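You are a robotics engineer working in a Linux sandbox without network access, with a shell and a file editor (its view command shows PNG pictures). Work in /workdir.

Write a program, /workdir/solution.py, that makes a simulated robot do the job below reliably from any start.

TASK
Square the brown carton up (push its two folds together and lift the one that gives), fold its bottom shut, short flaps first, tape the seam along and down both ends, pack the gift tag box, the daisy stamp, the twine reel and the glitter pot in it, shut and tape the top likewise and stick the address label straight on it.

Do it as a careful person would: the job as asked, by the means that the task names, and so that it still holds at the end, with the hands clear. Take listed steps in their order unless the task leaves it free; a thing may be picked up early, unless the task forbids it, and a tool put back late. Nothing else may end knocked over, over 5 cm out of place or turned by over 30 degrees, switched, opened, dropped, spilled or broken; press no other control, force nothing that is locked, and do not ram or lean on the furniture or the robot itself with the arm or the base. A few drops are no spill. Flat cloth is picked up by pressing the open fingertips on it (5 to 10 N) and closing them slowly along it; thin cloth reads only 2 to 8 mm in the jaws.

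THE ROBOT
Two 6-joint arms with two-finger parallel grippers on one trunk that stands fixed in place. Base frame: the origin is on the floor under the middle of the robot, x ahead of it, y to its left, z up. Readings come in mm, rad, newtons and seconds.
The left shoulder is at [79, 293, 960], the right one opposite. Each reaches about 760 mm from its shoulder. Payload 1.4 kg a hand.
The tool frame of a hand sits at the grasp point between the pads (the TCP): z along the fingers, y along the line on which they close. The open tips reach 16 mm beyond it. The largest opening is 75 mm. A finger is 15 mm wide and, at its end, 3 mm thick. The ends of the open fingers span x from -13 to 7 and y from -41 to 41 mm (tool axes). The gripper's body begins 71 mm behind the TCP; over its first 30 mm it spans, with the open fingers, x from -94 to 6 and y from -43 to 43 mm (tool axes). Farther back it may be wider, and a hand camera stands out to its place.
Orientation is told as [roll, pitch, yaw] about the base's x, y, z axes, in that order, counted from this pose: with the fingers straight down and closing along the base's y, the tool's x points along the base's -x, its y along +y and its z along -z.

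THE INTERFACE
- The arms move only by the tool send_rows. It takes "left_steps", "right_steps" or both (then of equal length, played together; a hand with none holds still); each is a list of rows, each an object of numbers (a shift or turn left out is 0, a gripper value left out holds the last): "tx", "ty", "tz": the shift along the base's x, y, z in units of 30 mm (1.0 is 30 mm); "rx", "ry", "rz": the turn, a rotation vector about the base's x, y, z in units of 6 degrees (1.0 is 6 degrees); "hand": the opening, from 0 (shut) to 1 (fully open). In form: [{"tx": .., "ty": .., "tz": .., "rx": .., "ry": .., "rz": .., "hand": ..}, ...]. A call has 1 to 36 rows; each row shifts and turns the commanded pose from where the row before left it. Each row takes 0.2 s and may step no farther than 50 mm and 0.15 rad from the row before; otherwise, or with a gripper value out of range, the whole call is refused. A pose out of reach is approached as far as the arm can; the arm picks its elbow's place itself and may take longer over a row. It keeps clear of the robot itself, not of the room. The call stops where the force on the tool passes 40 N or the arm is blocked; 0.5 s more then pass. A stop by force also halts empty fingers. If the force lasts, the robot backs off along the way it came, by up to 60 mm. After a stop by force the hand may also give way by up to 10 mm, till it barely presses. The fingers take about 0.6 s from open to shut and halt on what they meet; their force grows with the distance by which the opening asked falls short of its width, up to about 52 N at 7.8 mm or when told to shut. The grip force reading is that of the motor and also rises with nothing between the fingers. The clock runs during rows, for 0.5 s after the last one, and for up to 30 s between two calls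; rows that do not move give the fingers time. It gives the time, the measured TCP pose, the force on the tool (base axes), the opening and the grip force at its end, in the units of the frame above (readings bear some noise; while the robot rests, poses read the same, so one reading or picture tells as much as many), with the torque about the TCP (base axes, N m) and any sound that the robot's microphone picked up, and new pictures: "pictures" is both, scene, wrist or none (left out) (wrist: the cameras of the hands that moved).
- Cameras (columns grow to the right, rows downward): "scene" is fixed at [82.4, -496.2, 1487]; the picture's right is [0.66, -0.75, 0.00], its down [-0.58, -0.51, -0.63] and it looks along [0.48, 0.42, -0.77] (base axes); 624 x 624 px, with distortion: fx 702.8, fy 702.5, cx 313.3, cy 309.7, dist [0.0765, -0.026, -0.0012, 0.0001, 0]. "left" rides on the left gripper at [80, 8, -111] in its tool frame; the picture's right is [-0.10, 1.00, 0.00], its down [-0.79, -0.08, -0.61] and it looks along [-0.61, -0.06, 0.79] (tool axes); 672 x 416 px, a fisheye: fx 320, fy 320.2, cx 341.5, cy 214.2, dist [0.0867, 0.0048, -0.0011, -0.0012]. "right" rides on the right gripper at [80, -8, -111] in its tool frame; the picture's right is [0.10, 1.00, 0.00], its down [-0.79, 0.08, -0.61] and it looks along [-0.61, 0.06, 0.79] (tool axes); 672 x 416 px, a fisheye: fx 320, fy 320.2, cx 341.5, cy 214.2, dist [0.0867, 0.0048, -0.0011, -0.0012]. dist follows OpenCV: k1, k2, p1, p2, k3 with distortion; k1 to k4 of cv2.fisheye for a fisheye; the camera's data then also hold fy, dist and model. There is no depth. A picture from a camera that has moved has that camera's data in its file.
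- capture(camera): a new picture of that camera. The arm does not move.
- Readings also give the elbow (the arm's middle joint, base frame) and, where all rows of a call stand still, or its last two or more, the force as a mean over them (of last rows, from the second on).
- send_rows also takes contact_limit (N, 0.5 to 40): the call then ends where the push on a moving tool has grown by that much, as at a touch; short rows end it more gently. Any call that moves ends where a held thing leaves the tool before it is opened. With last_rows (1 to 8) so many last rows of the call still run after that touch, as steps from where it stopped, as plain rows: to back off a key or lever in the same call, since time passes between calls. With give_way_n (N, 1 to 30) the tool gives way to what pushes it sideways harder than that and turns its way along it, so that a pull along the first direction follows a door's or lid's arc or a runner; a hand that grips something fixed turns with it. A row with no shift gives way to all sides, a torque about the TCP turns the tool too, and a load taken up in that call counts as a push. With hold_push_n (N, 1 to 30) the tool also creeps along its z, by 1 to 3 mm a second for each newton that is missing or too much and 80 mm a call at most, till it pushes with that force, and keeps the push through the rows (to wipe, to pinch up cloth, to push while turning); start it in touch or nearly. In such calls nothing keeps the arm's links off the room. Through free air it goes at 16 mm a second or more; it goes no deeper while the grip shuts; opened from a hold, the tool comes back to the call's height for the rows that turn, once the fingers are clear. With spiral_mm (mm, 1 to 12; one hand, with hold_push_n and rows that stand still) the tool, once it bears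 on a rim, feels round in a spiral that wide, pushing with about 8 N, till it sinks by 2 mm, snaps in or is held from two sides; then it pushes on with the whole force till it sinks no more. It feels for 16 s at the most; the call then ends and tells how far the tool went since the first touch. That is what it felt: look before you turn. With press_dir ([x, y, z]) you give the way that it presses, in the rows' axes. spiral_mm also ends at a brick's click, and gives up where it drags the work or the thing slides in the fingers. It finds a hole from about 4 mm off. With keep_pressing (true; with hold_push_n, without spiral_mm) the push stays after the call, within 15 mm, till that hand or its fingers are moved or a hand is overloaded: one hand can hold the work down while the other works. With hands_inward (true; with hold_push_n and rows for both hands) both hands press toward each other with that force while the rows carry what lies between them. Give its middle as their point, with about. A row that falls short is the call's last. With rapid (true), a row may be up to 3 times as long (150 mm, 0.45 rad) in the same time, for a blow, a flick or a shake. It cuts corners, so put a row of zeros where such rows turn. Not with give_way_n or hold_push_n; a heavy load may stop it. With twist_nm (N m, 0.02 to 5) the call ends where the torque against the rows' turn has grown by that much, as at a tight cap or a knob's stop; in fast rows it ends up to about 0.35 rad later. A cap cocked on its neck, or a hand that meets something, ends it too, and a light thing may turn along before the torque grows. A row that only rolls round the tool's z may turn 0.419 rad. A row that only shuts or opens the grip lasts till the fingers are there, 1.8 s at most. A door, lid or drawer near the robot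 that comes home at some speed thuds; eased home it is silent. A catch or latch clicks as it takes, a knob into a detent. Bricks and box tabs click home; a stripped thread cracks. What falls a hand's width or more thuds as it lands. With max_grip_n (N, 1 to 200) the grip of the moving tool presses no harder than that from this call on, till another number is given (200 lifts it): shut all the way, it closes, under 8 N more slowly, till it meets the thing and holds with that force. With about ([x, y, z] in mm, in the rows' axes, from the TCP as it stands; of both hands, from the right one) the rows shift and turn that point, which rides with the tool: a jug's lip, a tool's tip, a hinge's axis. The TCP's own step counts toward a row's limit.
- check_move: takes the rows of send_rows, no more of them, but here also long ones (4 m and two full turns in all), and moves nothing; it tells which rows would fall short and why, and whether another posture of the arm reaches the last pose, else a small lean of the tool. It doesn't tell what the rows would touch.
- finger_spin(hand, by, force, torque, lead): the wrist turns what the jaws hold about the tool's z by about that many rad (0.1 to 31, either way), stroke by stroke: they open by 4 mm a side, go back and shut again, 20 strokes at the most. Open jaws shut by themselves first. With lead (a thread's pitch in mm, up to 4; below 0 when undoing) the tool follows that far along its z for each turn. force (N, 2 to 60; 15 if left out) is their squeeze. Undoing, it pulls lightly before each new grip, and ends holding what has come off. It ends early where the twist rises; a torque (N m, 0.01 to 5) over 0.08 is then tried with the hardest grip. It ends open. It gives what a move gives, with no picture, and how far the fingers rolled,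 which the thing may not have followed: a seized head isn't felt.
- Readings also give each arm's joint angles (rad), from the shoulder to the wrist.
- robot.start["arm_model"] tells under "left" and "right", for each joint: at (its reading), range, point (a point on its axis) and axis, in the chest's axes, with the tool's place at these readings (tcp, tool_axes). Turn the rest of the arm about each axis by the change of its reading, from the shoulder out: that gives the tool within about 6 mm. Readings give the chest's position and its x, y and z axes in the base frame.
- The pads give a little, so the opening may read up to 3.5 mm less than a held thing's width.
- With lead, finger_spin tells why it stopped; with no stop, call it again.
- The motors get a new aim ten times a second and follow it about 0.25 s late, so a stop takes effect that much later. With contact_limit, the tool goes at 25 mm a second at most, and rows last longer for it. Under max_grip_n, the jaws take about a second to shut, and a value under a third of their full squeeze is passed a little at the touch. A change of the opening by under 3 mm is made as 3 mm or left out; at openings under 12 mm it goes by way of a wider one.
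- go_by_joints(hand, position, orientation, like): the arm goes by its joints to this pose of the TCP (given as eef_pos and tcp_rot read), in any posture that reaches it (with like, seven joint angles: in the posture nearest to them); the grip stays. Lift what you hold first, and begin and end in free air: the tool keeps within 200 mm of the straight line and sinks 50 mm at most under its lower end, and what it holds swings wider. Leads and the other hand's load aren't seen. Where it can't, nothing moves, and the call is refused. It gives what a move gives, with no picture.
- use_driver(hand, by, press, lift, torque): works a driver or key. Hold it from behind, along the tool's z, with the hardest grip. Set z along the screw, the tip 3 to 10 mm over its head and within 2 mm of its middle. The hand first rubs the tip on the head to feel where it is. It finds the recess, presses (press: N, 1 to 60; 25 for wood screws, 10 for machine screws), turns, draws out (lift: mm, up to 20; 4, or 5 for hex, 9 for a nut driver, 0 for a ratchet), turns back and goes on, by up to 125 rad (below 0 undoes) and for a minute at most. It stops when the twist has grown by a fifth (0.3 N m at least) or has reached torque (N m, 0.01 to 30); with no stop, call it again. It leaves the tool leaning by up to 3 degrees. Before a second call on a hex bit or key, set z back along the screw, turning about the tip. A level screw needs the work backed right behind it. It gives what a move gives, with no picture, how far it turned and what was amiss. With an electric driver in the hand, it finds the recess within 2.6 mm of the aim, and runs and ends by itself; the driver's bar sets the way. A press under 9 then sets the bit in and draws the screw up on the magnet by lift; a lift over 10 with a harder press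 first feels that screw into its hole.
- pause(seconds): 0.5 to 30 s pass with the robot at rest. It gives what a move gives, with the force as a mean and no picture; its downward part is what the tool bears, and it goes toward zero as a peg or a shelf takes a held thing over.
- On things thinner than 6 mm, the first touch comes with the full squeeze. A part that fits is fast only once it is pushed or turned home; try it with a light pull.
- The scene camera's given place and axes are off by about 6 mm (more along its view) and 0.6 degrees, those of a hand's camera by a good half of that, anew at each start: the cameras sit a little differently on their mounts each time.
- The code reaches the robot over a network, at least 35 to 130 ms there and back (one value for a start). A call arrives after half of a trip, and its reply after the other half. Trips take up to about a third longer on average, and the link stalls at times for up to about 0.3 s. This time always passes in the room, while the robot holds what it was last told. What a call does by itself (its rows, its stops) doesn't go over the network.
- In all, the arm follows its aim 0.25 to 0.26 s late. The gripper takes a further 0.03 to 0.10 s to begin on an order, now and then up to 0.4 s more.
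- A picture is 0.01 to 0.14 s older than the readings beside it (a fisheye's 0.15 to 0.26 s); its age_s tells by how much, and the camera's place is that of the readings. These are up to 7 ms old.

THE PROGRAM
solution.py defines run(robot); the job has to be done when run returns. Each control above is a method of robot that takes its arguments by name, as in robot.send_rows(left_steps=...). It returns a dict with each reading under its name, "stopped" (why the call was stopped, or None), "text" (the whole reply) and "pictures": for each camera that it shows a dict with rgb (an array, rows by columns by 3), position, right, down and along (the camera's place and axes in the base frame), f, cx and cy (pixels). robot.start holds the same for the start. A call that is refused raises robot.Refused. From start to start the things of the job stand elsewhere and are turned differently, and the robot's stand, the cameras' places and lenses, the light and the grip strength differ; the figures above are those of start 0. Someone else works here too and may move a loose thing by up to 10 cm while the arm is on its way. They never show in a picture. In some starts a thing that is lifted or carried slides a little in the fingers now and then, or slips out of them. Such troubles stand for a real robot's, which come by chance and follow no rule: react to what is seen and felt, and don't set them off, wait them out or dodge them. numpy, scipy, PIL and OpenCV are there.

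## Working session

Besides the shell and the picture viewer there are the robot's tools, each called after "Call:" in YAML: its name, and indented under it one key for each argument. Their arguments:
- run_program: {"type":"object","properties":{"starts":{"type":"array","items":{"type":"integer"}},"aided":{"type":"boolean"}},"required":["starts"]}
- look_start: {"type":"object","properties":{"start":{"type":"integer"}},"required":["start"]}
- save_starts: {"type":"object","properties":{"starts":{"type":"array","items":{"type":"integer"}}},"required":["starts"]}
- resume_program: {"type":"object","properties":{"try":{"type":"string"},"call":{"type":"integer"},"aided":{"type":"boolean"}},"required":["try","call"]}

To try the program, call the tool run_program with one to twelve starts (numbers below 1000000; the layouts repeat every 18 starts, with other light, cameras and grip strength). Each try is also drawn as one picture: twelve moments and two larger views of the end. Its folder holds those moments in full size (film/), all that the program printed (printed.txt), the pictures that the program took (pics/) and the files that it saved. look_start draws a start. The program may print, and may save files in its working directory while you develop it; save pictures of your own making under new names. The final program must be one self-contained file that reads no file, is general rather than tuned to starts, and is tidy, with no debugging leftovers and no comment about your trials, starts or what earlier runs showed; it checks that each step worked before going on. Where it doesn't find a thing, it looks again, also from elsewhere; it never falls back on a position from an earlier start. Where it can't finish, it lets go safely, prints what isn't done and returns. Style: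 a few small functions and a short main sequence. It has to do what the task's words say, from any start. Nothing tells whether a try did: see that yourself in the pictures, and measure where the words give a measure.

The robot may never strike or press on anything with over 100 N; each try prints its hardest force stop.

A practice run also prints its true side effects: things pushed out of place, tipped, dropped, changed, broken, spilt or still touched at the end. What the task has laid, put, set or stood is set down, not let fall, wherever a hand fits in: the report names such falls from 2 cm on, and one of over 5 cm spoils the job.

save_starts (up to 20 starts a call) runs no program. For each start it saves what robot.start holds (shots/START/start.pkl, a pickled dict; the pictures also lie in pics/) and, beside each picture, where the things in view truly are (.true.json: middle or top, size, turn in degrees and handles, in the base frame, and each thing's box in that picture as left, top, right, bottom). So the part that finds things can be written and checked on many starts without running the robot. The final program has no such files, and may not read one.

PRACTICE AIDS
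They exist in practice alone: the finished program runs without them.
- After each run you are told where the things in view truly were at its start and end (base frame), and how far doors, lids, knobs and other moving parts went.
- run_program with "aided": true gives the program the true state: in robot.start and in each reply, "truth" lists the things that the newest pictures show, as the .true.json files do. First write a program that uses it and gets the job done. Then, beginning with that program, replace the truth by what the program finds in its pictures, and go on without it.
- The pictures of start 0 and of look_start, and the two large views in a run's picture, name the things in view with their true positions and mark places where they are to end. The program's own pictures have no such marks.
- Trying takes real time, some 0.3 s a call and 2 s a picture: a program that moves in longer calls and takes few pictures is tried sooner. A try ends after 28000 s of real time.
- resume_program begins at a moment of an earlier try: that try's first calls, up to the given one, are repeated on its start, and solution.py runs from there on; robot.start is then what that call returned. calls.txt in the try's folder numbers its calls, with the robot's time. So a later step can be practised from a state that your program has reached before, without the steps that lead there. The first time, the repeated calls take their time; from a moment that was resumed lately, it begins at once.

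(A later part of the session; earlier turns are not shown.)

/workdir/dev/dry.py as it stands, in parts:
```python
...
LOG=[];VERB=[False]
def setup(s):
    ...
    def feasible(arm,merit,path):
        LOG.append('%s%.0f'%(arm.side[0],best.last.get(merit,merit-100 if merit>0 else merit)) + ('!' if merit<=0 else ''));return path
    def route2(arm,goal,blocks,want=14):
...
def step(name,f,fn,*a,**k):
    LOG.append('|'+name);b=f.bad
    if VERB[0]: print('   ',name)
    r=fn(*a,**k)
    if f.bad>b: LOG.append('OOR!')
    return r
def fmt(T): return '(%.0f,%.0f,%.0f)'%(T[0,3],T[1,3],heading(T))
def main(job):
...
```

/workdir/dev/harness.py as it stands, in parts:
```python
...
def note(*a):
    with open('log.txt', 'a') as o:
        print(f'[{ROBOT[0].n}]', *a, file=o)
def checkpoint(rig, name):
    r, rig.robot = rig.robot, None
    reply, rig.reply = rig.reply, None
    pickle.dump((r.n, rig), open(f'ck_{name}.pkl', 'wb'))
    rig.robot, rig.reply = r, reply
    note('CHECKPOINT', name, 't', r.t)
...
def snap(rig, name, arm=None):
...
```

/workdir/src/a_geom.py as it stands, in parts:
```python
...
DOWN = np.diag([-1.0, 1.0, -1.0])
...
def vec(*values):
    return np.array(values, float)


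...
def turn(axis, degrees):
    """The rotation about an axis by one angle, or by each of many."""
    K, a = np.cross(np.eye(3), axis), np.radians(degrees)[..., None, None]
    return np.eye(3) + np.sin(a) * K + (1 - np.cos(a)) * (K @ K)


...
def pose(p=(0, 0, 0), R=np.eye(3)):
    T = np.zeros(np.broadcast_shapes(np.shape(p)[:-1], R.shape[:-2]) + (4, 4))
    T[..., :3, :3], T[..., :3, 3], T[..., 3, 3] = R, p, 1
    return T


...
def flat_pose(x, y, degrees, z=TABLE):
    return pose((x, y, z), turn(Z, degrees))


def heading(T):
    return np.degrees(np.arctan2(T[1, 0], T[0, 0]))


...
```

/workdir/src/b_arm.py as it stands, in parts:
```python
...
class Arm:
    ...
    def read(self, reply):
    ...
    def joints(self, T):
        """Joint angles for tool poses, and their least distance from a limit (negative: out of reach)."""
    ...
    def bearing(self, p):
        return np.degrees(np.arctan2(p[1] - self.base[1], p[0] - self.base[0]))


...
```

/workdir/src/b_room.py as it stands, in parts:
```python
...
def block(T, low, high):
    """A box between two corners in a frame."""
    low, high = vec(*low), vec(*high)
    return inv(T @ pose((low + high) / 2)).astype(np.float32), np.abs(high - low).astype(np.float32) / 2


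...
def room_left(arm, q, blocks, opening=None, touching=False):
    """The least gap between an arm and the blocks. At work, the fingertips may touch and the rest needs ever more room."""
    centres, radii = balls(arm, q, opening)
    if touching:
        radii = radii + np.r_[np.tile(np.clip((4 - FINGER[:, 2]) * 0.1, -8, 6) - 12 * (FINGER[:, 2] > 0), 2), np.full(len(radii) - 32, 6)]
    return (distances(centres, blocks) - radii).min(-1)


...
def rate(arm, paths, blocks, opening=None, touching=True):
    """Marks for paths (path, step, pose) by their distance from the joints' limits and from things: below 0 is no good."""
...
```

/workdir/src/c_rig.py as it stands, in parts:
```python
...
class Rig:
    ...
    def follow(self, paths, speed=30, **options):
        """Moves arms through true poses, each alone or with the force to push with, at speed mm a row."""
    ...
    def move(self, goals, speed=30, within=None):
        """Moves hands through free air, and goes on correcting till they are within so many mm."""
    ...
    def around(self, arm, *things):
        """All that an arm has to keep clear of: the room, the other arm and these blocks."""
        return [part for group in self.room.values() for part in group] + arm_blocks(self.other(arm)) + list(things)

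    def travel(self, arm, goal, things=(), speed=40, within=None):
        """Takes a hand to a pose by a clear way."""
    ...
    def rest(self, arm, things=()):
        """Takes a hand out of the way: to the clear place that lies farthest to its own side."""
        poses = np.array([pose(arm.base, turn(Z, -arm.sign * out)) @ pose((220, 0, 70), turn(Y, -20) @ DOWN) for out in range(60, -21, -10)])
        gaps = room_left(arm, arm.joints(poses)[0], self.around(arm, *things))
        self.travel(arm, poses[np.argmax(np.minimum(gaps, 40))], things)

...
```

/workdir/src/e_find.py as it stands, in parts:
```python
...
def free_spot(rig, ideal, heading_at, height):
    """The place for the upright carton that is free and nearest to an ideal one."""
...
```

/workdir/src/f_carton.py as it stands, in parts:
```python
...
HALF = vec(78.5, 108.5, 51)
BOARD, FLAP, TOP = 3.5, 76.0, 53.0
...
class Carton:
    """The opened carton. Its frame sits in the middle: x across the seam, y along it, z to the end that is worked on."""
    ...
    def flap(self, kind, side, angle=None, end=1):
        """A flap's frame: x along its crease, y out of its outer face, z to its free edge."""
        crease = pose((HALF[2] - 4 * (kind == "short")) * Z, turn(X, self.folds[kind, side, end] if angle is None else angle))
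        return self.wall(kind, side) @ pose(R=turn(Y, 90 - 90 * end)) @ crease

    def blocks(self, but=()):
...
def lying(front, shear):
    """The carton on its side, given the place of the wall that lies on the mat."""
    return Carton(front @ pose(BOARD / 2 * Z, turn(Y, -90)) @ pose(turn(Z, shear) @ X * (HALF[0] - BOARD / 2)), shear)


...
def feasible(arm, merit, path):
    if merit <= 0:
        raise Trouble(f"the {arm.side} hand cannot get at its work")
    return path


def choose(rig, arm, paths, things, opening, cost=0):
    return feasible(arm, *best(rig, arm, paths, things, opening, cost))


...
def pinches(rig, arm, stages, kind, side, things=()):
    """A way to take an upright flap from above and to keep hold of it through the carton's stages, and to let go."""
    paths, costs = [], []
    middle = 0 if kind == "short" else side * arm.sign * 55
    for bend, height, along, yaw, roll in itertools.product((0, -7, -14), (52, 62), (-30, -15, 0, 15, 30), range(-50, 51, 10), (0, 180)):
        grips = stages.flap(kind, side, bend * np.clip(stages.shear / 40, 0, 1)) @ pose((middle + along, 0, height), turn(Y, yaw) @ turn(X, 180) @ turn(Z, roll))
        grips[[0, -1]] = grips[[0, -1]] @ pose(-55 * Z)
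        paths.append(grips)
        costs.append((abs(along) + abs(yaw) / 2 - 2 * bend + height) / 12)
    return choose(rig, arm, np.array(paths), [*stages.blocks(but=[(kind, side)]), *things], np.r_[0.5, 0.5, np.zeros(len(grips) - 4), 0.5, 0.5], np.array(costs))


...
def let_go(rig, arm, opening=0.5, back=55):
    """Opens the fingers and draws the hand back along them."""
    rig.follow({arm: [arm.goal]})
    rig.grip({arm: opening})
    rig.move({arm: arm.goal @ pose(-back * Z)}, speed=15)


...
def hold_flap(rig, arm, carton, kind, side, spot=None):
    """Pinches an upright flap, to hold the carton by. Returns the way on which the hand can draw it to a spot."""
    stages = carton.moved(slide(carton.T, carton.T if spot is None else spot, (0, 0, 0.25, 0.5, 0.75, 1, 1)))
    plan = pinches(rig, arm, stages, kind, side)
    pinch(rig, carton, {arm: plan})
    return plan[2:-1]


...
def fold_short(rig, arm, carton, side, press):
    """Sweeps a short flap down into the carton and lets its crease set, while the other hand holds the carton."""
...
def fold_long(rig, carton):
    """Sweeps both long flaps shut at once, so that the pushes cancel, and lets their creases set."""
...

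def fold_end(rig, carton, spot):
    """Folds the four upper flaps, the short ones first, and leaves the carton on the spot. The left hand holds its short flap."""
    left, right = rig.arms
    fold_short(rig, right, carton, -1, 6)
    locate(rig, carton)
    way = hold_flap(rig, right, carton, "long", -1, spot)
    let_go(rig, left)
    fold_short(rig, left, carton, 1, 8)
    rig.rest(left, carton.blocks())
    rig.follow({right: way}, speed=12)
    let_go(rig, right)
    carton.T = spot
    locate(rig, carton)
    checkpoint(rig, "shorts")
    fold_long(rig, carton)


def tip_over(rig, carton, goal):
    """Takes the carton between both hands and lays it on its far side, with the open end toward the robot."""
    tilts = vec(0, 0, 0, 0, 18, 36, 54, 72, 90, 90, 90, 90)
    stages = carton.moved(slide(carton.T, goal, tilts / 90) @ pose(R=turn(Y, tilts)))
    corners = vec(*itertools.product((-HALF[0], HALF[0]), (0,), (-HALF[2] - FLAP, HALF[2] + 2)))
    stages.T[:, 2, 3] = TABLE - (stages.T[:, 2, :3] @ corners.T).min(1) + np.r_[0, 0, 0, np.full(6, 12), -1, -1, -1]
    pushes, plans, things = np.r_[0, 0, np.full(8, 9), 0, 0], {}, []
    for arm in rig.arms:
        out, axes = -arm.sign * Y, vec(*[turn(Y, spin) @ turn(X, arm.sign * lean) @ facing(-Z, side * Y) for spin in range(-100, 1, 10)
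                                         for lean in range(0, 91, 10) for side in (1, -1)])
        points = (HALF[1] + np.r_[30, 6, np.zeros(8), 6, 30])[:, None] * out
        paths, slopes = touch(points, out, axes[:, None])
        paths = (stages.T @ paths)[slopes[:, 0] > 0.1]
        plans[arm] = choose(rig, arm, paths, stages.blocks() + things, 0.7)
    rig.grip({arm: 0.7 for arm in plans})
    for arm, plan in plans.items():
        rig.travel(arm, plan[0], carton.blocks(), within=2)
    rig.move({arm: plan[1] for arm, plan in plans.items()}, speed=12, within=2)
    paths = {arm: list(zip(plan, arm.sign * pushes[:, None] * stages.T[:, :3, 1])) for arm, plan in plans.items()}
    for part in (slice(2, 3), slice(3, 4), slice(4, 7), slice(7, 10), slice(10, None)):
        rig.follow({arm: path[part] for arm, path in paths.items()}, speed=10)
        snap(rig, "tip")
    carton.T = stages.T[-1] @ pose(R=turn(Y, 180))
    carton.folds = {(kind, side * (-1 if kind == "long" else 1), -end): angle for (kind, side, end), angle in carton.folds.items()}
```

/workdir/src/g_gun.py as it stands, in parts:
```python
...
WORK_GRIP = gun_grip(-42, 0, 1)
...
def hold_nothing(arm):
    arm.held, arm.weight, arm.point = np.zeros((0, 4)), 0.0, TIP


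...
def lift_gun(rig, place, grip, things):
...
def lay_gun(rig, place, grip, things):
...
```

View /workdir/v/a.png

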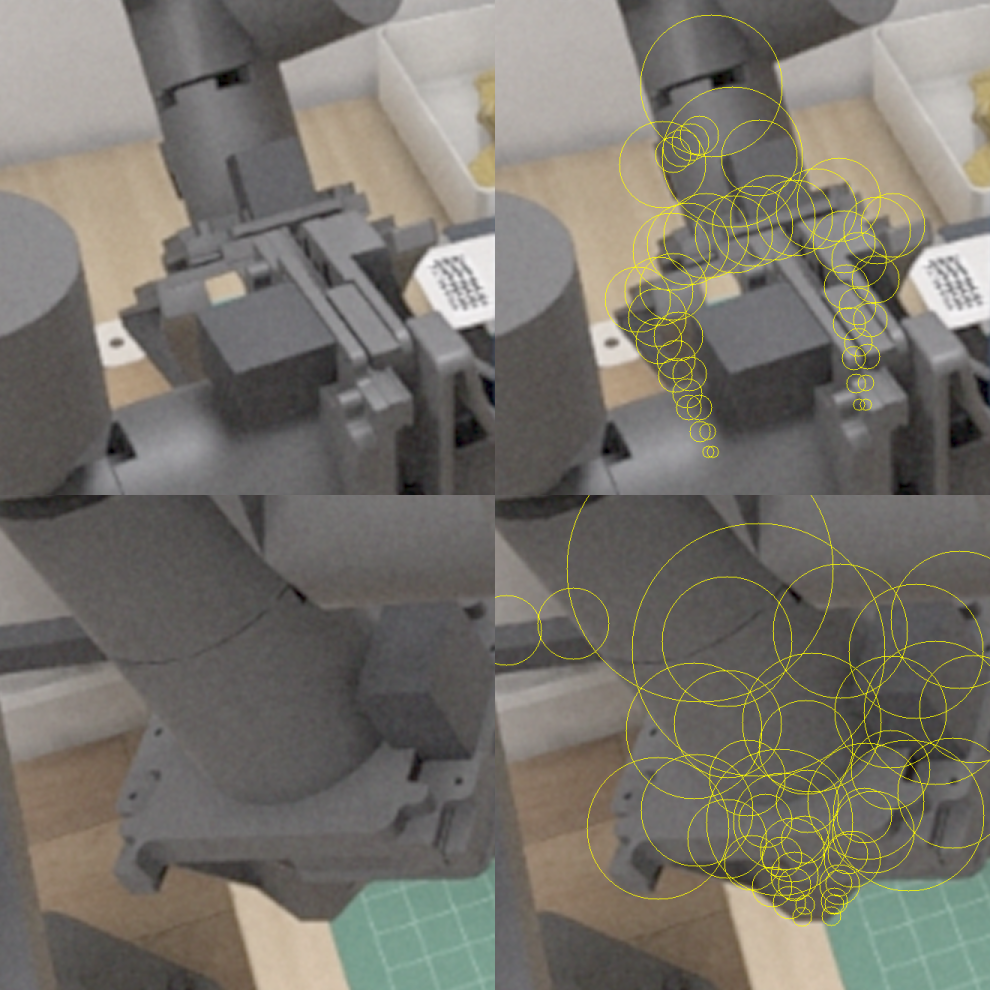

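```bash
cd /workdir; python3 - <<'E'
s=open('src/f_carton.py').read()
a=s.index('def fold_end'); b=s.index('def tip_over')
new='''def fold_end(rig, carton, spot):
    """Folds the four upper flaps, the short ones first, and leaves the carton on the spot. The right hand holds its short flap."""
    left, right = rig.arms
    fold_short(rig, left, carton, 1, 6)
    locate(rig, carton)
    checkpoint(rig, "one")
    way = hold_flap(rig, left, carton, "long", 1, spot)
    let_go(rig, right)
    fold_short(rig, right, carton, -1, 8)
    rig.rest(right, carton.blocks())
    rig.follow({left: way}, speed=12)
    let_go(rig, left)
    carton.T = spot
    locate(rig, carton)
    checkpoint(rig, "shorts")
    fold_long(rig, carton)


'''
s=s[:a]+new+s[b:]
s=s.replace("middle = 0 if kind == \"short\" else side * arm.sign * 55","middle = 0 if kind == \"short\" else side * arm.sign * 55")
open('src/f_carton.py','w').write(s)
E
cat > src/h_pack.py <<'E'


# ---------------------------------------------------------------- the goods

# Name: length, width, height, whether it is round, and its place on the carton's floor.
GOODS = {"gift tag box": (70, 45, 28, False, (29, 24)), "daisy stamp": (50, 36, 25, False, (-29, 30)),
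         "twine reel": (44, 44, 34, True, (-29, -33)), "glitter pot": (40, 40, 34, True, (29, -37))}
PAD = vec(-3, 0, 7)


def item_block(name, T):
    length, width, height, is_round, _ = GOODS[name]
    half = vec(length, width) / 2 * (0.9 if is_round else 1)
    return block(T, (*-half, 0), (*half, height))


def item_grip(name, lean):
    """The hand's pose on a thing, in the thing's frame, leaning so that the camera rises."""
    R = turn(Y, lean) @ DOWN
    return pose((GOODS[name][2] - 8) * Z - R @ PAD, R)


def plan_stowing(rig, carton, name, packed):
    """How to lean the hand on a thing, and its way down into the carton."""
    _, width, _, _, slot = GOODS[name]
    options = list(itertools.product(range(-10, 36, 5), (90, -90), (-10, 0, 10), (-10, -5, 0, 5, 10), (-8, 0, 8), (3, 9, 14)))
    lean, side, yaw, tilt, shift, drop = vec(*options).T
    places = carton.T @ pose(vec(*slot, BOARD - HALF[2] + 2) + shift[:, None] * np.sign(slot[1]) * X * 0 + (drop + width / 2 * np.abs(np.sin(np.radians(tilt))))[:, None] * Z,
                             turn(Y, tilt) @ turn(Z, side + yaw))
    paths = pose(vec(165, 110, 70, 35, 0)[:, None] * Z) @ (places @ item_grip(name, lean))[:, None]
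    path = choose(rig, rig.left, paths, carton.blocks() + [item_block(*item) for item in packed.items()], (width + 4) / 75, drop / 6 + np.abs(tilt) / 10 + np.abs(yaw) / 20)
    k = np.abs(paths - path).sum((1, 2, 3)).argmin()
    note("stow", name, options[k])
    return lean[k], path


def pack(rig, carton, name, places, packed):
    arm = rig.left
    _, width, _, is_round, slot = GOODS[name]
    lean, way = plan_stowing(rig, carton, name, packed)
    others = [item_block(*item) for item in places.items() if item[0] != name]
    rig.room["goods"] = others
    grips = places[name] @ pose(R=turn(Z, np.arange(0, 360, 15 if is_round else 180))) @ item_grip(name, lean)
    plan = choose(rig, arm, pose(vec(50, 0)[:, None] * Z) @ grips[:, None], carton.blocks(), (width + 24) / 75)
    rig.grip({arm: (width + 24) / 75})
    rig.travel(arm, plan[0], carton.blocks() + [item_block(name, places[name])], within=2)
    snap(rig, "above", arm)
    rig.move({arm: plan[1]}, speed=12, within=1.5)
    rig.grip({arm: 0}, rows=7, max_grip_n=20)
    note("width", arm.width)
    arm.opening_held = width / 75
    arm.held = vec([*PAD[:2], 14, 30])
    rig.move({arm: plan[0]}, speed=12)
    rig.travel(arm, way[0], carton.blocks(), speed=30, within=2)
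    snap(rig, "over", arm)
    rig.move({arm: way[2]}, speed=12, within=2)
    rig.move({arm: way[-1]}, speed=8, within=2)
    snap(rig, "down")
    snap(rig, "downL", arm)
    hold_nothing(arm)
    rig.grip({arm: (width + 7) / 75}, max_grip_n=200)
    rig.follow({arm: way[-2::-1]}, speed=12)
    packed[name] = carton.T @ pose((*slot, BOARD - HALF[2] + 2), turn(Z, 90))
    del places[name]
E
cat > dev/d1.py <<'E'
from dry import *
def job(rig,d,f):
    L,R=rig.arms
    front=flat_pose(*d['flat'][:2,3],heading(d['flat']))
    grip,G2=step('regrasp',f,plan_regrasp,rig,d['gun'])
    step('open',f,open_up,rig,front)
    c=lying(front@pose(-60*Y),-50.)
    A=free_spot(rig,(400,-80),lambda p:R.bearing(p)-20,127)
    B=free_spot(rig,(450,-70),lambda p:R.bearing(p)+27,127)
    LOG.append('A'+fmt(A)+' B'+fmt(B))
    step('stand',f,stand_up,rig,c,A@pose(R=turn(Z,-c.shear/3)))
    step('square',f,square,rig,c,A)
    let_go(rig,L)
    step('fold',f,fold_end,rig,c,B)
    rig.rest(L,c.blocks())
    step('gun',f,lift_gun,rig,d['gun'],grip,c.blocks());lay_gun(rig,G2,grip,c.blocks());lift_gun(rig,G2,WORK_GRIP,c.blocks())
    step('tape',f,tape,rig,c)
    step('lay',f,lay_gun,rig,G2,WORK_GRIP,c.blocks())
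    step('tip',f,tip_over,rig,c,A)
    P=free_spot(rig,(400,-70),lambda p:L.bearing(p)+10,53)
    LOG.append('P'+fmt(P))
    step('stand',f,stand_up,rig,c,P)
    rig.rest(R,c.blocks())
    places={n:d['tray']@pose((x,y,4),turn(Z,90)) for n,(x,y) in zip(GOODS,((42,38),(-42,-42),(-42,42),(42,-47)))};packed={}
    for n in GOODS: step(n[:3],f,pack,rig,c,n,places,packed)
    rig.rest(L,c.blocks())
    A=pose(-74*Z)@A;B=pose(-74*Z)@B
    way=step('drag',f,hold_flap,rig,R,c,'short',-1,A);rig.follow({R:way});c.T=A
    step('fold',f,fold_end,rig,c,B)
    rig.rest(L,c.blocks());lift_gun(rig,G2,WORK_GRIP,c.blocks())
    step('tape',f,tape,rig,c)
main(job)
E
cd dev; sed -i "s/LOG.append('%s%.0f'%(arm.side\[0\],best.last.get(merit,merit-100 if merit>0 else merit))/LOG.append('%s%.0f'%(arm.side[0],best.last.get(merit,merit))/" dry.py; export OMP_NUM_THREADS=1 OPENBLAS_NUM_THREADS=1; python3 d1.py all | sort -n
```

```text
0 |regrasp r94 |open r3 l2 A(401,-84,12) B(451,-84,56) |stand l5 |square l4 r6 |fold l87 l11 r85 l94 r95 |gun |tape l7 l5 |lay |tip l4 r3 P(411,-94,-38) |stand r8 |gif l-0! l6 |dai l-0! l4 |twi l-0! l8 |gli l1 l6 |drag r9 |fold l87 l11 r86 l94 r94 |tape l7 l5 OOR! t844 cpu28
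1 |regrasp r94 |open r6 l1 A(400,-81,13) B(440,-71,58) |stand r-1! |square l4 r6 |fold l87 l11 r85 l94 r95 |gun |tape l7 l4 |lay |tip l-0! r3 P(400,-81,-38) |stand r8 |gif l-1! l6 |dai l-0! l2 |twi l-0! l8 |gli l3 l5 |drag r9 |fold l87 l11 r86 l94 r94 |tape l7 l5 OOR! t842 cpu30
2 |regrasp r93 |open r2 l-0! A(402,-78,13) B(452,-68,58) |stand r2 |square l4 r6 |fold l87 l11 r85 l94 r95 |gun |tape l7 l4 |lay |tip l4 r3 P(402,-68,-37) |stand r7 |gif l-0! l4 |dai l-0! l2 |twi l-0! l8 |gli l3 l3 |drag r9 |fold l87 l11 r86 l94 r94 |tape l7 l5 OOR! t859 cpu31
3 |regrasp r96 |open r3 l-1! A(398,-80,13) B(448,-85,56) |stand l5 |square l4 r6 |fold l87 l11 r85 l94 r95 |gun |tape l7 l5 |lay |tip l5 r3 P(423,-90,-37) |stand r7 |gif l-0! l5 |dai l-0! l-4! |twi l-0! l8 |gli l1 l2 |drag r9 |fold l87 l11 r86 l94 r94 |tape l7 l5 OOR! t830 cpu28
4 |regrasp r93 |open r-1! l-1! A(437,-125,5) B(482,-120,50) |stand r2 |square l4 r6 |fold l85 l6 r85 l94 r95 |gun |tape l6 l4 |lay |tip l4 r3 P(477,-130,-36) |stand r8 |gif l-31! l-0! OOR! |dai l-1! l-12! OOR! |twi l-0! l7 |gli l-27! l4 OOR! |drag r10 |fold l87 l9 r86 l94 r94 |tape l6 l5 OOR! t850 cpu25
5 |regrasp r-71! |open r5 l2 A(524,109,21) B(574,45,61) |stand l5 |square l6 r-6! OOR! |fold l86 l7 r-30! l93 r95 |gun OOR! NOWAYr! |tape NOWAYr! l6 l3 OOR! |lay NOWAYr! OOR! |tip l5 r-31! OOR! P(567,95,-12) |stand r-13! OOR! |gif l-3! l-2! OOR! |dai l-0! l3 OOR! |twi l-0! l7 |gli l-0! l6 |drag r7 |fold l87 l10 r76 l94 r95 |tape NOWAYr! l7 l5 OOR! t902 cpu25
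6 |regrasp r93 |open r4 l2 A(401,-78,13) B(451,-68,58) |stand l5 |square l4 r6 |fold l87 l11 r85 l94 r95 |gun |tape l7 l4 |lay |tip l4 r3 P(401,-78,-38) |stand r7 |gif l-0! l6 |dai l-0! l3 |twi l-0! l8 |gli l3 l3 |drag r9 |fold l87 l11 r86 l94 r94 |tape l7 l5 OOR! t837 cpu28
7 |regrasp r93 |open r5 l-1! A(399,-113,9) B(449,-118,52) |stand r4 |square l4 r6 |fold l86 l10 r85 l94 r94 |gun |tape l6 l5 |lay |tip l4 r3 P(424,-128,-40) |stand r8 |gif l-11! l4 OOR! |dai l-0! l0 OOR! |twi l-1! l8 |gli l-6! l4 OOR! |drag r9 |fold l87 l11 r87 l94 r94 |tape l7 l5 OOR! t838 cpu26
8 |regrasp r94 |open r6 l2 A(402,-120,8) B(452,-130,50) |stand l3 |square l4 r6 |fold l86 l10 r85 l94 r94 |gun |tape l6 l5 |lay |tip l4 r3 P(402,-135,-42) |stand r8 |gif l-6! l4 OOR! |dai l-0! l-4! OOR! |twi l-0! l6 |gli l-1! l2 |drag r9 |fold l87 l11 r87 l94 r94 |tape l7 l5 OOR! t825 cpu25
9 |regrasp r92 |open r-1! l-0! A(399,-79,13) B(449,-69,58) |stand r2 |square l4 r6 |fold l87 l11 r85 l94 r95 |gun |tape l7 l4 |lay |tip l3 r3 P(399,-79,-38) |stand r8 |gif l-0! l6 |dai l-0! l-5! |twi l-0! l8 |gli l3 l4 |drag r9 |fold l87 l11 r86 l94 r94 |tape l7 l5 OOR! t838 cpu27
10 |regrasp r96 |open r6 l2 A(400,-81,13) B(400,-86,59) |stand r-0! |square l4 r6 |fold l87 l11 r85 l94 r94 |gun |tape l7 l5 |lay |tip l-0! r3 P(400,-71,-37) |stand r7 |gif l-0! l6 |dai l-0! l6 |twi l-0! l8 |gli l3 l5 |drag r9 |fold l87 l11 r86 l95 r94 |tape l7 l5 OOR! t856 cpu28
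11 |regrasp r95 |open r6 l2 A(424,-94,10) B(464,-89,55) |stand l4 |square l4 r6 |fold l86 l10 r85 l94 r95 |gun |tape l6 l5 |lay |tip l5 r3 P(459,-94,-35) |stand r8 |gif l-10! l4 OOR! |dai l-0! l-1! OOR! |twi l-0! l8 |gli l-6! l3 OOR! |drag r9 |fold l87 l11 r87 l94 r94 |tape l7 l5 OOR! t832 cpu24
12 |regrasp r94 |open r-9! l-0! OOR! A(398,-78,13) B(448,-68,58) |stand r-0! |square l4 r6 |fold l87 l11 r85 l94 r95 |gun |tape l7 l4 |lay |tip l3 r3 P(398,-68,-37) |stand r7 |gif l-0! l6 |dai l-0! l5 |twi l-0! l8 |gli l3 l7 |drag r9 |fold l87 l11 r86 l94 r94 |tape l7 l5 OOR! t852 cpu28
13 |regrasp r-93! |open r-16! l1 OOR! A(515,53,18) B(544,-3,59) |stand l5 OOR! |square l4 r4 |fold l86 l7 r78 l94 r95 |gun OOR! NOWAYr! |tape NOWAYr! l6 l5 OOR! |lay NOWAYr! OOR! |tip l5 r-6! OOR! P(529,61,-17) |stand r3 |gif l-1! l5 |dai l-0! l3 |twi l-1! l1 |gli l1 l7 |drag r9 |fold l87 l10 r82 l94 r95 NOWAYr! |tape NOWAYr! l7 l5 OOR! t906 cpu25
14 |regrasp r-70! |open r-11! l3 OOR! A(526,111,21) B(575,47,61) |stand l5 OOR! |square l6 r-7! OOR! |fold l86 l6 r-31! l93 r95 |gun OOR! NOWAYr! |tape NOWAYr! l6 l2 OOR! |lay NOWAYr! OOR! |tip l4 r-32! OOR! P(565,100,-12) |stand r-14! OOR! |gif l-1! l4 |dai l-0! l6 |twi l-0! l5 |gli l-1! l7 |drag r7 |fold l87 l10 r75 l94 r95 |tape NOWAYr! l7 l5 OOR! t891 cpu23
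15 |regrasp r-3! |open r-1! l2 A(425,-114,7) B(465,-124,50) |stand r2 |square l4 r6 |fold l85 l8 r85 l94 r94 |gun |tape l6 l5 |lay OOR! |tip l4 r3 OOR! P(460,-129,-37) |stand r7 |gif l-24! l4 OOR! |dai l-1! l3 OOR! |twi l-1! l6 |gli l-20! l4 OOR! |drag r10 |fold l87 l10 r87 l94 r94 |tape l7 l5 OOR! t839 cpu25
16 |regrasp r96 |open r3 l2 A(414,-110,8) B(449,-125,51) |stand l3 |square l4 r6 |fold l86 l10 r85 l94 r94 |gun |tape l7 l5 |lay |tip l4 r3 P(399,-130,-42) |stand r7 |gif l-3! l4 OOR! |dai l-0! l-8! OOR! |twi l-0! l8 |gli l-0! l3 |drag r9 |fold l87 l11 r87 l94 r94 |tape l7 l5 OOR! t825 cpu25
17 |regrasp r96 |open r6 l2 A(413,-110,8) B(453,-125,51) |stand r2 |square l4 r6 |fold l86 l10 r85 l94 r94 |gun |tape l6 l5 |lay |tip l4 r3 P(403,-131,-41) |stand r7 |gif l-5! l4 OOR! |dai l-0! l-8! OOR! |twi l-0! l7 |gli l-1! l5 |drag r9 |fold l87 l11 r87 l94 r94 |tape l7 l5 OOR! t843 cpu25
```

```bash
cd /workdir/dev; cat > t37.py <<'E'
from dry import *
rig,d,f=setup(16);L,R=rig.arms
def stow(c,width,height,slot,leans=range(0,36,5)):
    options=list(itertools.product(leans,(90,-90),(-10,0,10),range(-12,25,4),(4,12)))
    lean,side,yaw,tilt,drop=vec(*options).T
    places=c.T@pose(vec(*slot,-45.5)+(drop+width/2*np.abs(np.sin(np.radians(tilt))))[:,None]*Z,turn(Y,-tilt)@turn(Z,side+yaw))
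    Rr=turn(Y,lean)@DOWN;G=pose((height-8)*Z-Rr@PAD,Rr)
    paths=pose(vec(110,70,35,0)[:,None]*Z)@(places@G)[:,None]
    q,m=L.joints(paths);ok=m.min(1)>0.07
    if not ok.any(): return '   .          '
    gp=np.full(len(ok),-99.);gp[ok]=room_left(L,q[ok],c.blocks(),(width+4)/75).min(1)
    k=np.argmax(np.minimum(gp,9)-drop/8-np.abs(tilt)/10);return '%3.0f l%2d t%3d d%2d'%(gp[k],lean[k],tilt[k],drop[k])
for r in (500,540,580,610):
  for dh in (-10,0,10):
    b=-45;c=Carton(flat_pose(60+r*np.cos(np.radians(b)),300+r*np.sin(np.radians(b)),b+dh,793))
    for k in c.folds:
        if k[2]<0:c.folds[k]=90
    print(r,dh,' | '.join(stow(c,45,30,s) for s in ((29,30),(-29,30),(-29,-35),(29,-35),(45,30),(-10,30),(-10,-35),(45,-35))),flush=True)
E
export OMP_NUM_THREADS=1 OPENBLAS_NUM_THREADS=1; python3 t37.py
```

```text
500 -10   7 l20 t 12 d 4 |  -2 l15 t -4 d12 |  -7 l 0 t  0 d 4 |   6 l20 t 24 d12 |   7 l20 t 20 d12 |   4 l15 t  4 d12 |   1 l15 t  4 d12 |   6 l20 t 24 d12
500 0   7 l20 t 12 d12 |  -8 l15 t  0 d 4 |  -7 l 0 t  0 d 4 |  12 l20 t 12 d12 |   7 l20 t 20 d12 |   4 l15 t  4 d12 |   1 l20 t  4 d12 |   7 l20 t 20 d 4
500 10   6 l15 t 12 d12 |  -8 l15 t  0 d 4 |  -2 l15 t -4 d12 |  10 l20 t 12 d 4 |   5 l15 t 16 d12 |   4 l15 t  4 d12 |   4 l20 t  4 d12 |   7 l20 t 20 d 4
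540 -10   7 l20 t 12 d 4 |  -8 l15 t  0 d 4 | -10 l35 t 20 d 4 |   7 l20 t 24 d12 |   7 l20 t 20 d12 |  -0 l20 t  8 d 4 |  -6 l 0 t  8 d 4 |   6 l20 t 20 d12
540 0   7 l20 t 12 d12 | -14 l20 t  4 d 4 | -10 l35 t 20 d 4 |  12 l20 t 12 d12 |   7 l20 t 20 d12 |  -1 l15 t  8 d 4 |  -0 l20 t  8 d 4 |   7 l20 t 20 d 4
540 10   6 l15 t 16 d12 | -14 l 5 t  4 d 4 |  -8 l20 t  0 d 4 |  10 l20 t 12 d 4 |   5 l15 t 20 d12 |  -6 l15 t 12 d 4 |   0 l25 t 12 d 4 |   7 l20 t 20 d 4
580 -10   5 l15 t 20 d12 | -16 l15 t 16 d 4 | -10 l35 t 20 d 4 |  -6 l 0 t 24 d 4 |   4 l15 t 24 d12 | -10 l25 t  8 d 4 | -10 l35 t 16 d 4 | -15 l 5 t 24 d 4
580 0  -3 l15 t 24 d12 | -14 l35 t 24 d 4 | -11 l35 t 16 d 4 |  -3 l15 t 24 d12 |    .           | -12 l 0 t 16 d 4 | -12 l 0 t 16 d 4 |    .          
580 10  -9 l10 t 24 d12 | -15 l35 t 16 d 4 | -16 l15 t 16 d 4 |   5 l20 t 24 d12 | -18 l 0 t 24 d 4 | -14 l 5 t 16 d 4 | -10 l25 t  8 d 4 |  -1 l15 t 24 d12
610 -10 -18 l20 t 24 d 4 | -19 l 0 t 24 d 4 | -10 l35 t 20 d 4 |    .           |    .           | -16 l20 t 20 d 4 | -16 l35 t 16 d 4 |    .          
610 0    .           | -17 l35 t 24 d 4 | -15 l30 t 20 d 4 |    .           |    .           | -20 l30 t 24 d 4 | -20 l25 t 24 d 4 |    .          
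610 10 -25 l25 t 24 d 4 | -14 l35 t 20 d 4 | -19 l 0 t 24 d 4 | -18 l20 t 24 d 4 |    .           | -17 l35 t 24 d 4 | -16 l20 t 20 d 4 |    .          
```

```bash
cd /workdir/dev; cat > t37.py <<'E'
from dry import *
rig,d,f=setup(16);L,R=rig.arms
def stow(c,width,height,slot,leans=range(0,36,5)):
    options=list(itertools.product(leans,(90,-90),(-10,0,10),range(-16,17,4),(4,12)))
    lean,side,yaw,tilt,drop=vec(*options).T[...,None]
    share=vec(0,0.4,1,1,1)
    places=c.T@pose(vec(0,slot[1],-45.5)+share[:,None]*slot[0]*X+(vec(160,110,70,35,0)+drop+width/2*np.abs(np.sin(np.radians(tilt))))[...,None]*Z,turn(Y,-tilt*share-8*(1-share))@turn(Z,side+yaw))
    Rr=turn(Y,lean)@DOWN;G=pose((height-8)*Z-Rr@PAD,Rr)
    paths=places@G
    q,m=R.joints(paths);ok=m.min(1)>0.07
    if not ok.any(): return '   .          '
    lean,side,yaw,tilt,drop=vec(*options).T
    gp=np.full(len(ok),-99.);gp[ok]=room_left(R,q[ok],c.blocks(),(width+4)/75).min(1)
    k=np.argmax(np.minimum(gp,9)-drop/8-np.abs(tilt)/10);return '%3.0f l%2d t%3d d%2d'%(gp[k],lean[k],tilt[k],drop[k])
for r in (320,360,400,440,480):
  for dh in (-12,0,12):
    b=10;c=Carton(flat_pose(60+r*np.cos(np.radians(b)),-300+r*np.sin(np.radians(b)),b+dh,793))
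    for k in c.folds:
        if k[2]<0:c.folds[k]=90
    print(r,dh,' | '.join(stow(c,w,h,s) for w,h,s in ((45,28,(29,26)),(36,25,(-29,32)),(44,34,(-29,-34)),(40,34,(29,-37)),(45,28,(29,40)),(36,25,(-29,45)))),flush=True)
E
export OMP_NUM_THREADS=1 OPENBLAS_NUM_THREADS=1; python3 t37.py
```

```text
320 -12   8 l15 t 12 d12 |  -3 l20 t  0 d 4 |  -2 l15 t -4 d12 |   4 l15 t  8 d12 |   9 l20 t 12 d12 |  -3 l20 t  0 d 4
320 0   8 l15 t 12 d12 |  -3 l15 t  0 d 4 |  -2 l15 t -4 d12 |  12 l20 t 12 d12 |   9 l20 t 12 d12 |  -3 l20 t  0 d12
320 12   7 l15 t 16 d12 |  -5 l15 t  4 d12 |  -2 l15 t -4 d12 |  11 l20 t 12 d 4 |  -0 l20 t 16 d12 |  -7 l 5 t  0 d 4
360 -12   8 l15 t  8 d12 |  -3 l15 t  0 d 4 |  -3 l15 t -4 d12 |   4 l15 t  8 d12 |   9 l20 t 12 d12 |  -3 l20 t  0 d 4
360 0   8 l15 t 12 d12 |  -3 l15 t  0 d 4 |  -2 l15 t -4 d12 |   8 l20 t 16 d 4 |   9 l20 t 12 d12 |  -3 l20 t  0 d12
360 12   8 l15 t 16 d12 |  -4 l15 t  0 d12 |  -2 l15 t -4 d12 |  11 l20 t 12 d 4 |   1 l20 t 16 d12 |  -7 l 5 t  0 d 4
400 -12   8 l15 t  8 d12 |  -3 l15 t  0 d 4 |  -3 l15 t -4 d12 |   4 l15 t  8 d12 |   9 l20 t 12 d12 |  -3 l20 t  0 d 4
400 0   8 l15 t 12 d12 |  -3 l15 t  0 d 4 |  -2 l15 t -4 d12 |   9 l20 t 16 d 4 |   9 l20 t 12 d12 |  -3 l20 t  0 d12
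400 12   8 l15 t 12 d12 |  -3 l15 t  0 d12 |  -2 l15 t -4 d12 |  11 l20 t 12 d 4 |   2 l20 t 16 d12 |  -7 l 5 t  0 d 4
440 -12   8 l15 t  8 d12 |  -3 l20 t  0 d 4 |  -3 l15 t -4 d12 |   5 l20 t 16 d12 |   9 l20 t 12 d12 |  -3 l20 t  0 d 4
440 0   8 l15 t 12 d12 |  -3 l15 t  0 d 4 |  -2 l15 t -4 d12 |   9 l20 t 12 d 4 |   9 l20 t 12 d12 |  -3 l20 t  0 d12
440 12   8 l15 t 12 d12 |  -3 l15 t  0 d12 |  -2 l15 t -4 d12 |  11 l20 t 12 d 4 |   3 l20 t 16 d12 |  -7 l 5 t  0 d 4
480 -12   8 l15 t  8 d12 |  -3 l20 t  0 d 4 |  -3 l15 t -4 d12 |   6 l20 t 16 d12 |   9 l20 t 12 d12 |  -3 l20 t  0 d 4
480 0   8 l15 t 12 d12 |  -3 l15 t  0 d 4 |  -2 l15 t -4 d12 |   9 l20 t 12 d 4 |   9 l20 t 12 d12 |  -4 l20 t  0 d 4
480 12   8 l15 t 12 d12 |  -3 l15 t  0 d12 |  -2 l15 t -4 d12 |  11 l20 t 12 d 4 |   3 l20 t 16 d12 |  -7 l 5 t  0 d 4
```

```bash
cd /workdir; cat > src/h_pack.py <<'E'


# ---------------------------------------------------------------- the goods

# Name: length, width, height, whether it is round, and its place on the carton's floor.
GOODS = {"gift tag box": (70, 45, 28, False, (41, 26)), "daisy stamp": (50, 36, 25, False, (-17, 34)),
         "twine reel": (44, 44, 34, True, (-16, -35)), "glitter pot": (40, 40, 34, True, (40, -37))}
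PAD, FLOOR = vec(-3, 0, 7), -45.5


def item_block(name, T):
    length, width, height, is_round, _ = GOODS[name]
    half = vec(length, width) / 2 * (0.9 if is_round else 1)
    return block(T, (*-half, 0), (*half, height))


def item_grip(name, lean):
    """The hand's pose on a thing, in the thing's frame, leaning so that the camera rises."""
    R = turn(Y, lean) @ DOWN
    return pose((GOODS[name][2] - 8) * Z - R @ PAD, R)


def plan_stowing(rig, arm, carton, name, things):
    """How to lean the hand on a thing, and its way down into the carton, which is hardly longer than the hand."""
    _, width, _, _, (x, y) = GOODS[name]
    options = vec(*itertools.product(range(5, 31, 5), (90, -90), (-10, -5, 0, 5, 10), range(-4, 21, 4), (4, 8, 12)))
    lean, side, yaw, tilt, drop = options.T[..., None]
    shares, heights = vec(0, 0.4, 1, 1, 1), vec(160, 110, 70, 35, 0) + drop + width / 2 * np.abs(np.sin(np.radians(tilt)))
    places = pose(vec(0, y, FLOOR) + x * shares[:, None] * X + heights[..., None] * Z, turn(Y, -tilt * shares - 8 * (1 - shares)) @ turn(Z, side + yaw))
    paths = carton.T @ places @ item_grip(name, lean)
    marks = rate(arm, paths, rig.around(arm, *carton.blocks(), *things), (width + 4) / 75, touching=False)
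    k = np.argmax(np.where(marks > 0, marks - drop[:, 0] / 12, marks - 9))
    note("stow", name, options[k], marks[k].round(1))
    return lean[k, 0], feasible(arm, marks[k] + 2, paths[k])


def grips_on(name, place, lean):
    """All ways down to a grip on a thing that stands in this place."""
    grips = place @ pose(R=turn(Z, np.arange(0, 360, 15 if GOODS[name][3] else 180))) @ item_grip(name, np.reshape(lean, (-1, 1)))
    return pose(vec(50, 0)[:, None] * Z) @ grips.reshape(-1, 1, 4, 4)


def pick(rig, arm, name, place, plan, things):
    width = GOODS[name][1]
    rig.grip({arm: (width + 24) / 75})
    rig.travel(arm, plan[0], [*things, item_block(name, place)], within=2)
    snap(rig, "above", arm)
    rig.move({arm: plan[1]}, speed=12, within=1.5)
    rig.grip({arm: 0}, rows=7, max_grip_n=20)
    note("width", arm.width)
    arm.held = vec([*PAD[:2], 14, 30])
    rig.move({arm: plan[0]}, speed=12)


def put(rig, arm, name, way, things):
    rig.travel(arm, way[0], things, speed=30, within=2)
    for T in way[1:]:
        rig.move({arm: T}, speed=10, within=2)
    snap(rig, "down")
    hold_nothing(arm)
    rig.grip({arm: (GOODS[name][1] + 7) / 75}, max_grip_n=200)
    rig.follow({arm: way[-2::-1]}, speed=12)


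def pass_on(rig, name, place, lean, things):
    """The left hand sets a thing down where the right one can take it with this lean. Returns that place."""
    left, right = rig.arms
    opening, leans = (GOODS[name][1] + 24) / 75, vec(-30, -15, 0, 15)
    spots = [rig.mat @ flat_pose(x, y, yaw, 0) for x in (-190, -160, -130, -100) for y in (90, 120, 150) for yaw in range(0, 360, 30)]
    room = [part for group in rig.room.values() for part in group] + list(things)
    takes = np.array([grips_on(name, spot, lean)[0] for spot in spots])
    second = rate(right, takes, room, opening).reshape(-1, 2, 6).max(1).repeat(2, 0).ravel()
    firsts = grips_on(name, place, leans).reshape(len(leans), -1, 2, 4, 4)
    first = rate(left, firsts.reshape(-1, 2, 4, 4), room, opening).reshape(len(leans), -1)
    lays = pose(vec(50, 2)[:, None] * Z) @ (np.array(spots) @ item_grip(name, leans[:, None]))[:, :, None]
    marks = np.minimum(np.minimum(rate(left, lays.reshape(-1, 2, 4, 4), room, opening).reshape(len(leans), -1), second), first.max(1)[:, None])
    i, j = np.unravel_index(marks.argmax(), marks.shape)
    note("pass", leans[i], marks[i, j].round(1), spots[j][:2, 3], heading(spots[j]).round())
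    pick(rig, left, name, place, feasible(left, marks[i, j], firsts[i, first[i].argmax()]), things)
    put(rig, left, name, lays[i, j], things)
    rig.rest(left, things)
    return spots[j]


def pack(rig, arm, carton, name, places, packed):
    _, width, _, _, slot = GOODS[name]
    place = places.pop(name)
    rig.room["goods"] = [item_block(*item) for item in places.items()]
    lean, way = plan_stowing(rig, arm, carton, name, [item_block(*item) for item in packed.items()])
    if arm is rig.right:
        rig.rest(arm, carton.blocks())
        place = pass_on(rig, name, place, lean, carton.blocks())
    pick(rig, arm, name, place, choose(rig, arm, grips_on(name, place, lean), carton.blocks(), (width + 24) / 75), carton.blocks())
    put(rig, arm, name, way, carton.blocks())
    packed[name] = carton.T @ pose((*slot, FLOOR), turn(Z, 90))
E
python3 - <<'E'
s=open('/workdir/dev/d1.py').read()
a=s.index("    P=free_spot"); b=s.index("    A=pose(-74")
s=s[:a]+'''    arm=L if heading(rig.mat)>20 else R
    P=free_spot(rig,(400,150) if arm is L else (430,-240),lambda p:arm.bearing(p),53)
    LOG.append('P'+fmt(P))
    step('stand',f,stand_up,rig,c,P)
    rig.rest(R,c.blocks());rig.rest(L,c.blocks())
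    places={n:d['tray']@pose((x,y,4),turn(Z,90)) for n,(x,y) in zip(GOODS,((42,38),(-42,-42),(-42,42),(42,-47)))};packed={}
    for n in GOODS: step(n[:3],f,pack,rig,arm,c,n,places,packed)
    rig.rest(L,c.blocks())
'''+s[b:]
open('/workdir/dev/d1.py','w').write(s)
E
cd dev; export OMP_NUM_THREADS=1 OPENBLAS_NUM_THREADS=1; python3 d1.py all | sort -n | sed 's/|regrasp.*|lay//'
```

```text
0  |tip l4 r3 P(426,-239,10) |stand r8 |gif r7 l6 r7 |dai r1 l6 r7 |twi r5 l8 r9 |gli r4 l8 r9 |drag r10 |fold l87 l11 r86 l94 r94 |tape l7 l5 OOR! t1029 cpu33
1  |tip l-0! r3 P(411,-216,13) |stand r8 |gif r7 l7 r7 |dai r1 l6 r6 |twi r5 l7 r8 |gli r4 l8 r9 |drag r10 |fold l87 l11 r86 l94 r94 |tape l7 l5 OOR! t1021 cpu34
2  |tip l4 r3 P(407,-138,25) |stand r8 |gif r7 l6 r6 |dai r2 l6 r6 |twi r5 l7 r7 |gli r4 l7 r7 |drag r10 |fold l87 l11 r86 l94 r94 |tape l7 l5 OOR! t1039 cpu37
3  |tip l5 r3 P(413,-210,14) |stand r8 |gif r7 l5 r7 |dai r1 l6 r6 |twi r5 l7 r8 |gli r4 l8 r8 |drag r10 |fold l87 l11 r86 l94 r94 |tape l7 l5 OOR! t1029 cpu34
4  |tip l4 r3 P(441,-245,8) |stand r7 |gif r7 l4 r6 |dai r2 l5 r7 |twi r5 l6 r7 |gli r4 l6 r7 |drag r10 |fold l87 l9 r86 l94 r94 |tape l6 l5 OOR! t1037 cpu31
5  NOWAYr! OOR! |tip l5 r-31! OOR! P(458,205,-13) |stand l7 OOR! |gif l7 l7 |dai l2 l0 |twi l5 l7 |gli l4 l7 |drag r5 |fold l87 l10 r76 l94 r95 |tape NOWAYr! l7 l5 OOR! t905 cpu27
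6  |tip l4 r3 P(417,-198,16) |stand r8 |gif r7 l7 r7 |dai r1 l6 r6 |twi r5 l8 r9 |gli r4 l8 r8 |drag r10 |fold l87 l11 r86 l94 r94 |tape l7 l5 OOR! t1034 cpu34
7  |tip l4 r3 P(429,-238,10) |stand r8 |gif r7 l6 r7 |dai r2 l5 r7 |twi r5 l7 r8 |gli r4 l7 r8 |drag r10 |fold l87 l11 r87 l94 r94 |tape l7 l5 OOR! t1033 cpu34
8  |tip l4 r3 P(428,-240,9) |stand r8 |gif r7 l6 r7 |dai r1 l6 r6 |twi r5 l8 r9 |gli r4 l8 r9 |drag r10 |fold l87 l11 r87 l94 r94 |tape l7 l5 OOR! t1019 cpu32
9  |tip l3 r3 P(429,-209,14) |stand r8 |gif r7 l7 r7 |dai r2 l6 r6 |twi r5 l8 r9 |gli r4 l8 r9 |drag r10 |fold l87 l11 r86 l94 r94 |tape l7 l5 OOR! t1051 cpu33
10  |tip l-0! r3 P(430,-211,14) |stand r8 |gif r7 l6 r8 |dai r2 l6 r7 |twi r5 l8 r8 |gli r4 l8 r8 |drag r10 |fold l87 l11 r86 l95 r94 |tape l7 l5 OOR! t1029 cpu32
11  |tip l5 r3 P(429,-239,9) |stand r7 |gif r7 l6 r7 |dai r2 l6 r7 |twi r5 l8 r9 |gli r4 l8 r9 |drag r10 |fold l87 l11 r87 l94 r94 |tape l7 l5 OOR! t1029 cpu30
12  |tip l3 r3 P(393,-143,25) |stand r8 |gif r7 l6 r6 |dai r1 l5 r5 |twi r5 l7 r9 |gli r4 l8 r9 |drag r10 |fold l87 l11 r86 l94 r94 |tape l7 l5 OOR! t1025 cpu33
13  NOWAYr! OOR! |tip l5 r-6! OOR! P(418,161,-21) |stand l8 |gif l7 l5 |dai l2 l-20! |twi l5 l1 |gli l4 l5 |drag r6 |fold l87 l10 r82 l94 r95 NOWAYr! |tape NOWAYr! l7 l5 OOR! t924 cpu27
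14  NOWAYr! OOR! |tip l4 r-32! OOR! P(459,206,-13) |stand l7 OOR! |gif l7 l7 |dai l2 l4 |twi l5 l7 |gli l4 l7 |drag r5 |fold l87 l10 r75 l94 r95 |tape NOWAYr! l7 l5 OOR! t914 cpu25
15  OOR! |tip l4 r3 OOR! P(430,-239,9) |stand r8 |gif r7 l6 r6 |dai r2 l5 r7 |twi r5 l7 r7 |gli r4 l7 r7 |drag r10 |fold l87 l10 r87 l94 r94 |tape l7 l5 OOR! t1037 cpu31
16  |tip l4 r3 P(424,-235,10) |stand r8 |gif r7 l7 r7 |dai r1 l6 r6 |twi r5 l8 r9 |gli r4 l8 r9 |drag r10 |fold l87 l11 r87 l94 r94 |tape l7 l5 OOR! t1015 cpu30
17  |tip l4 r3 P(429,-225,11) |stand r8 |gif r7 l7 r7 |dai r2 l6 r6 |twi r5 l8 r9 |gli r4 l8 r9 |drag r10 |fold l87 l11 r87 l94 r94 |tape l7 l5 OOR! t1017 cpu30
```

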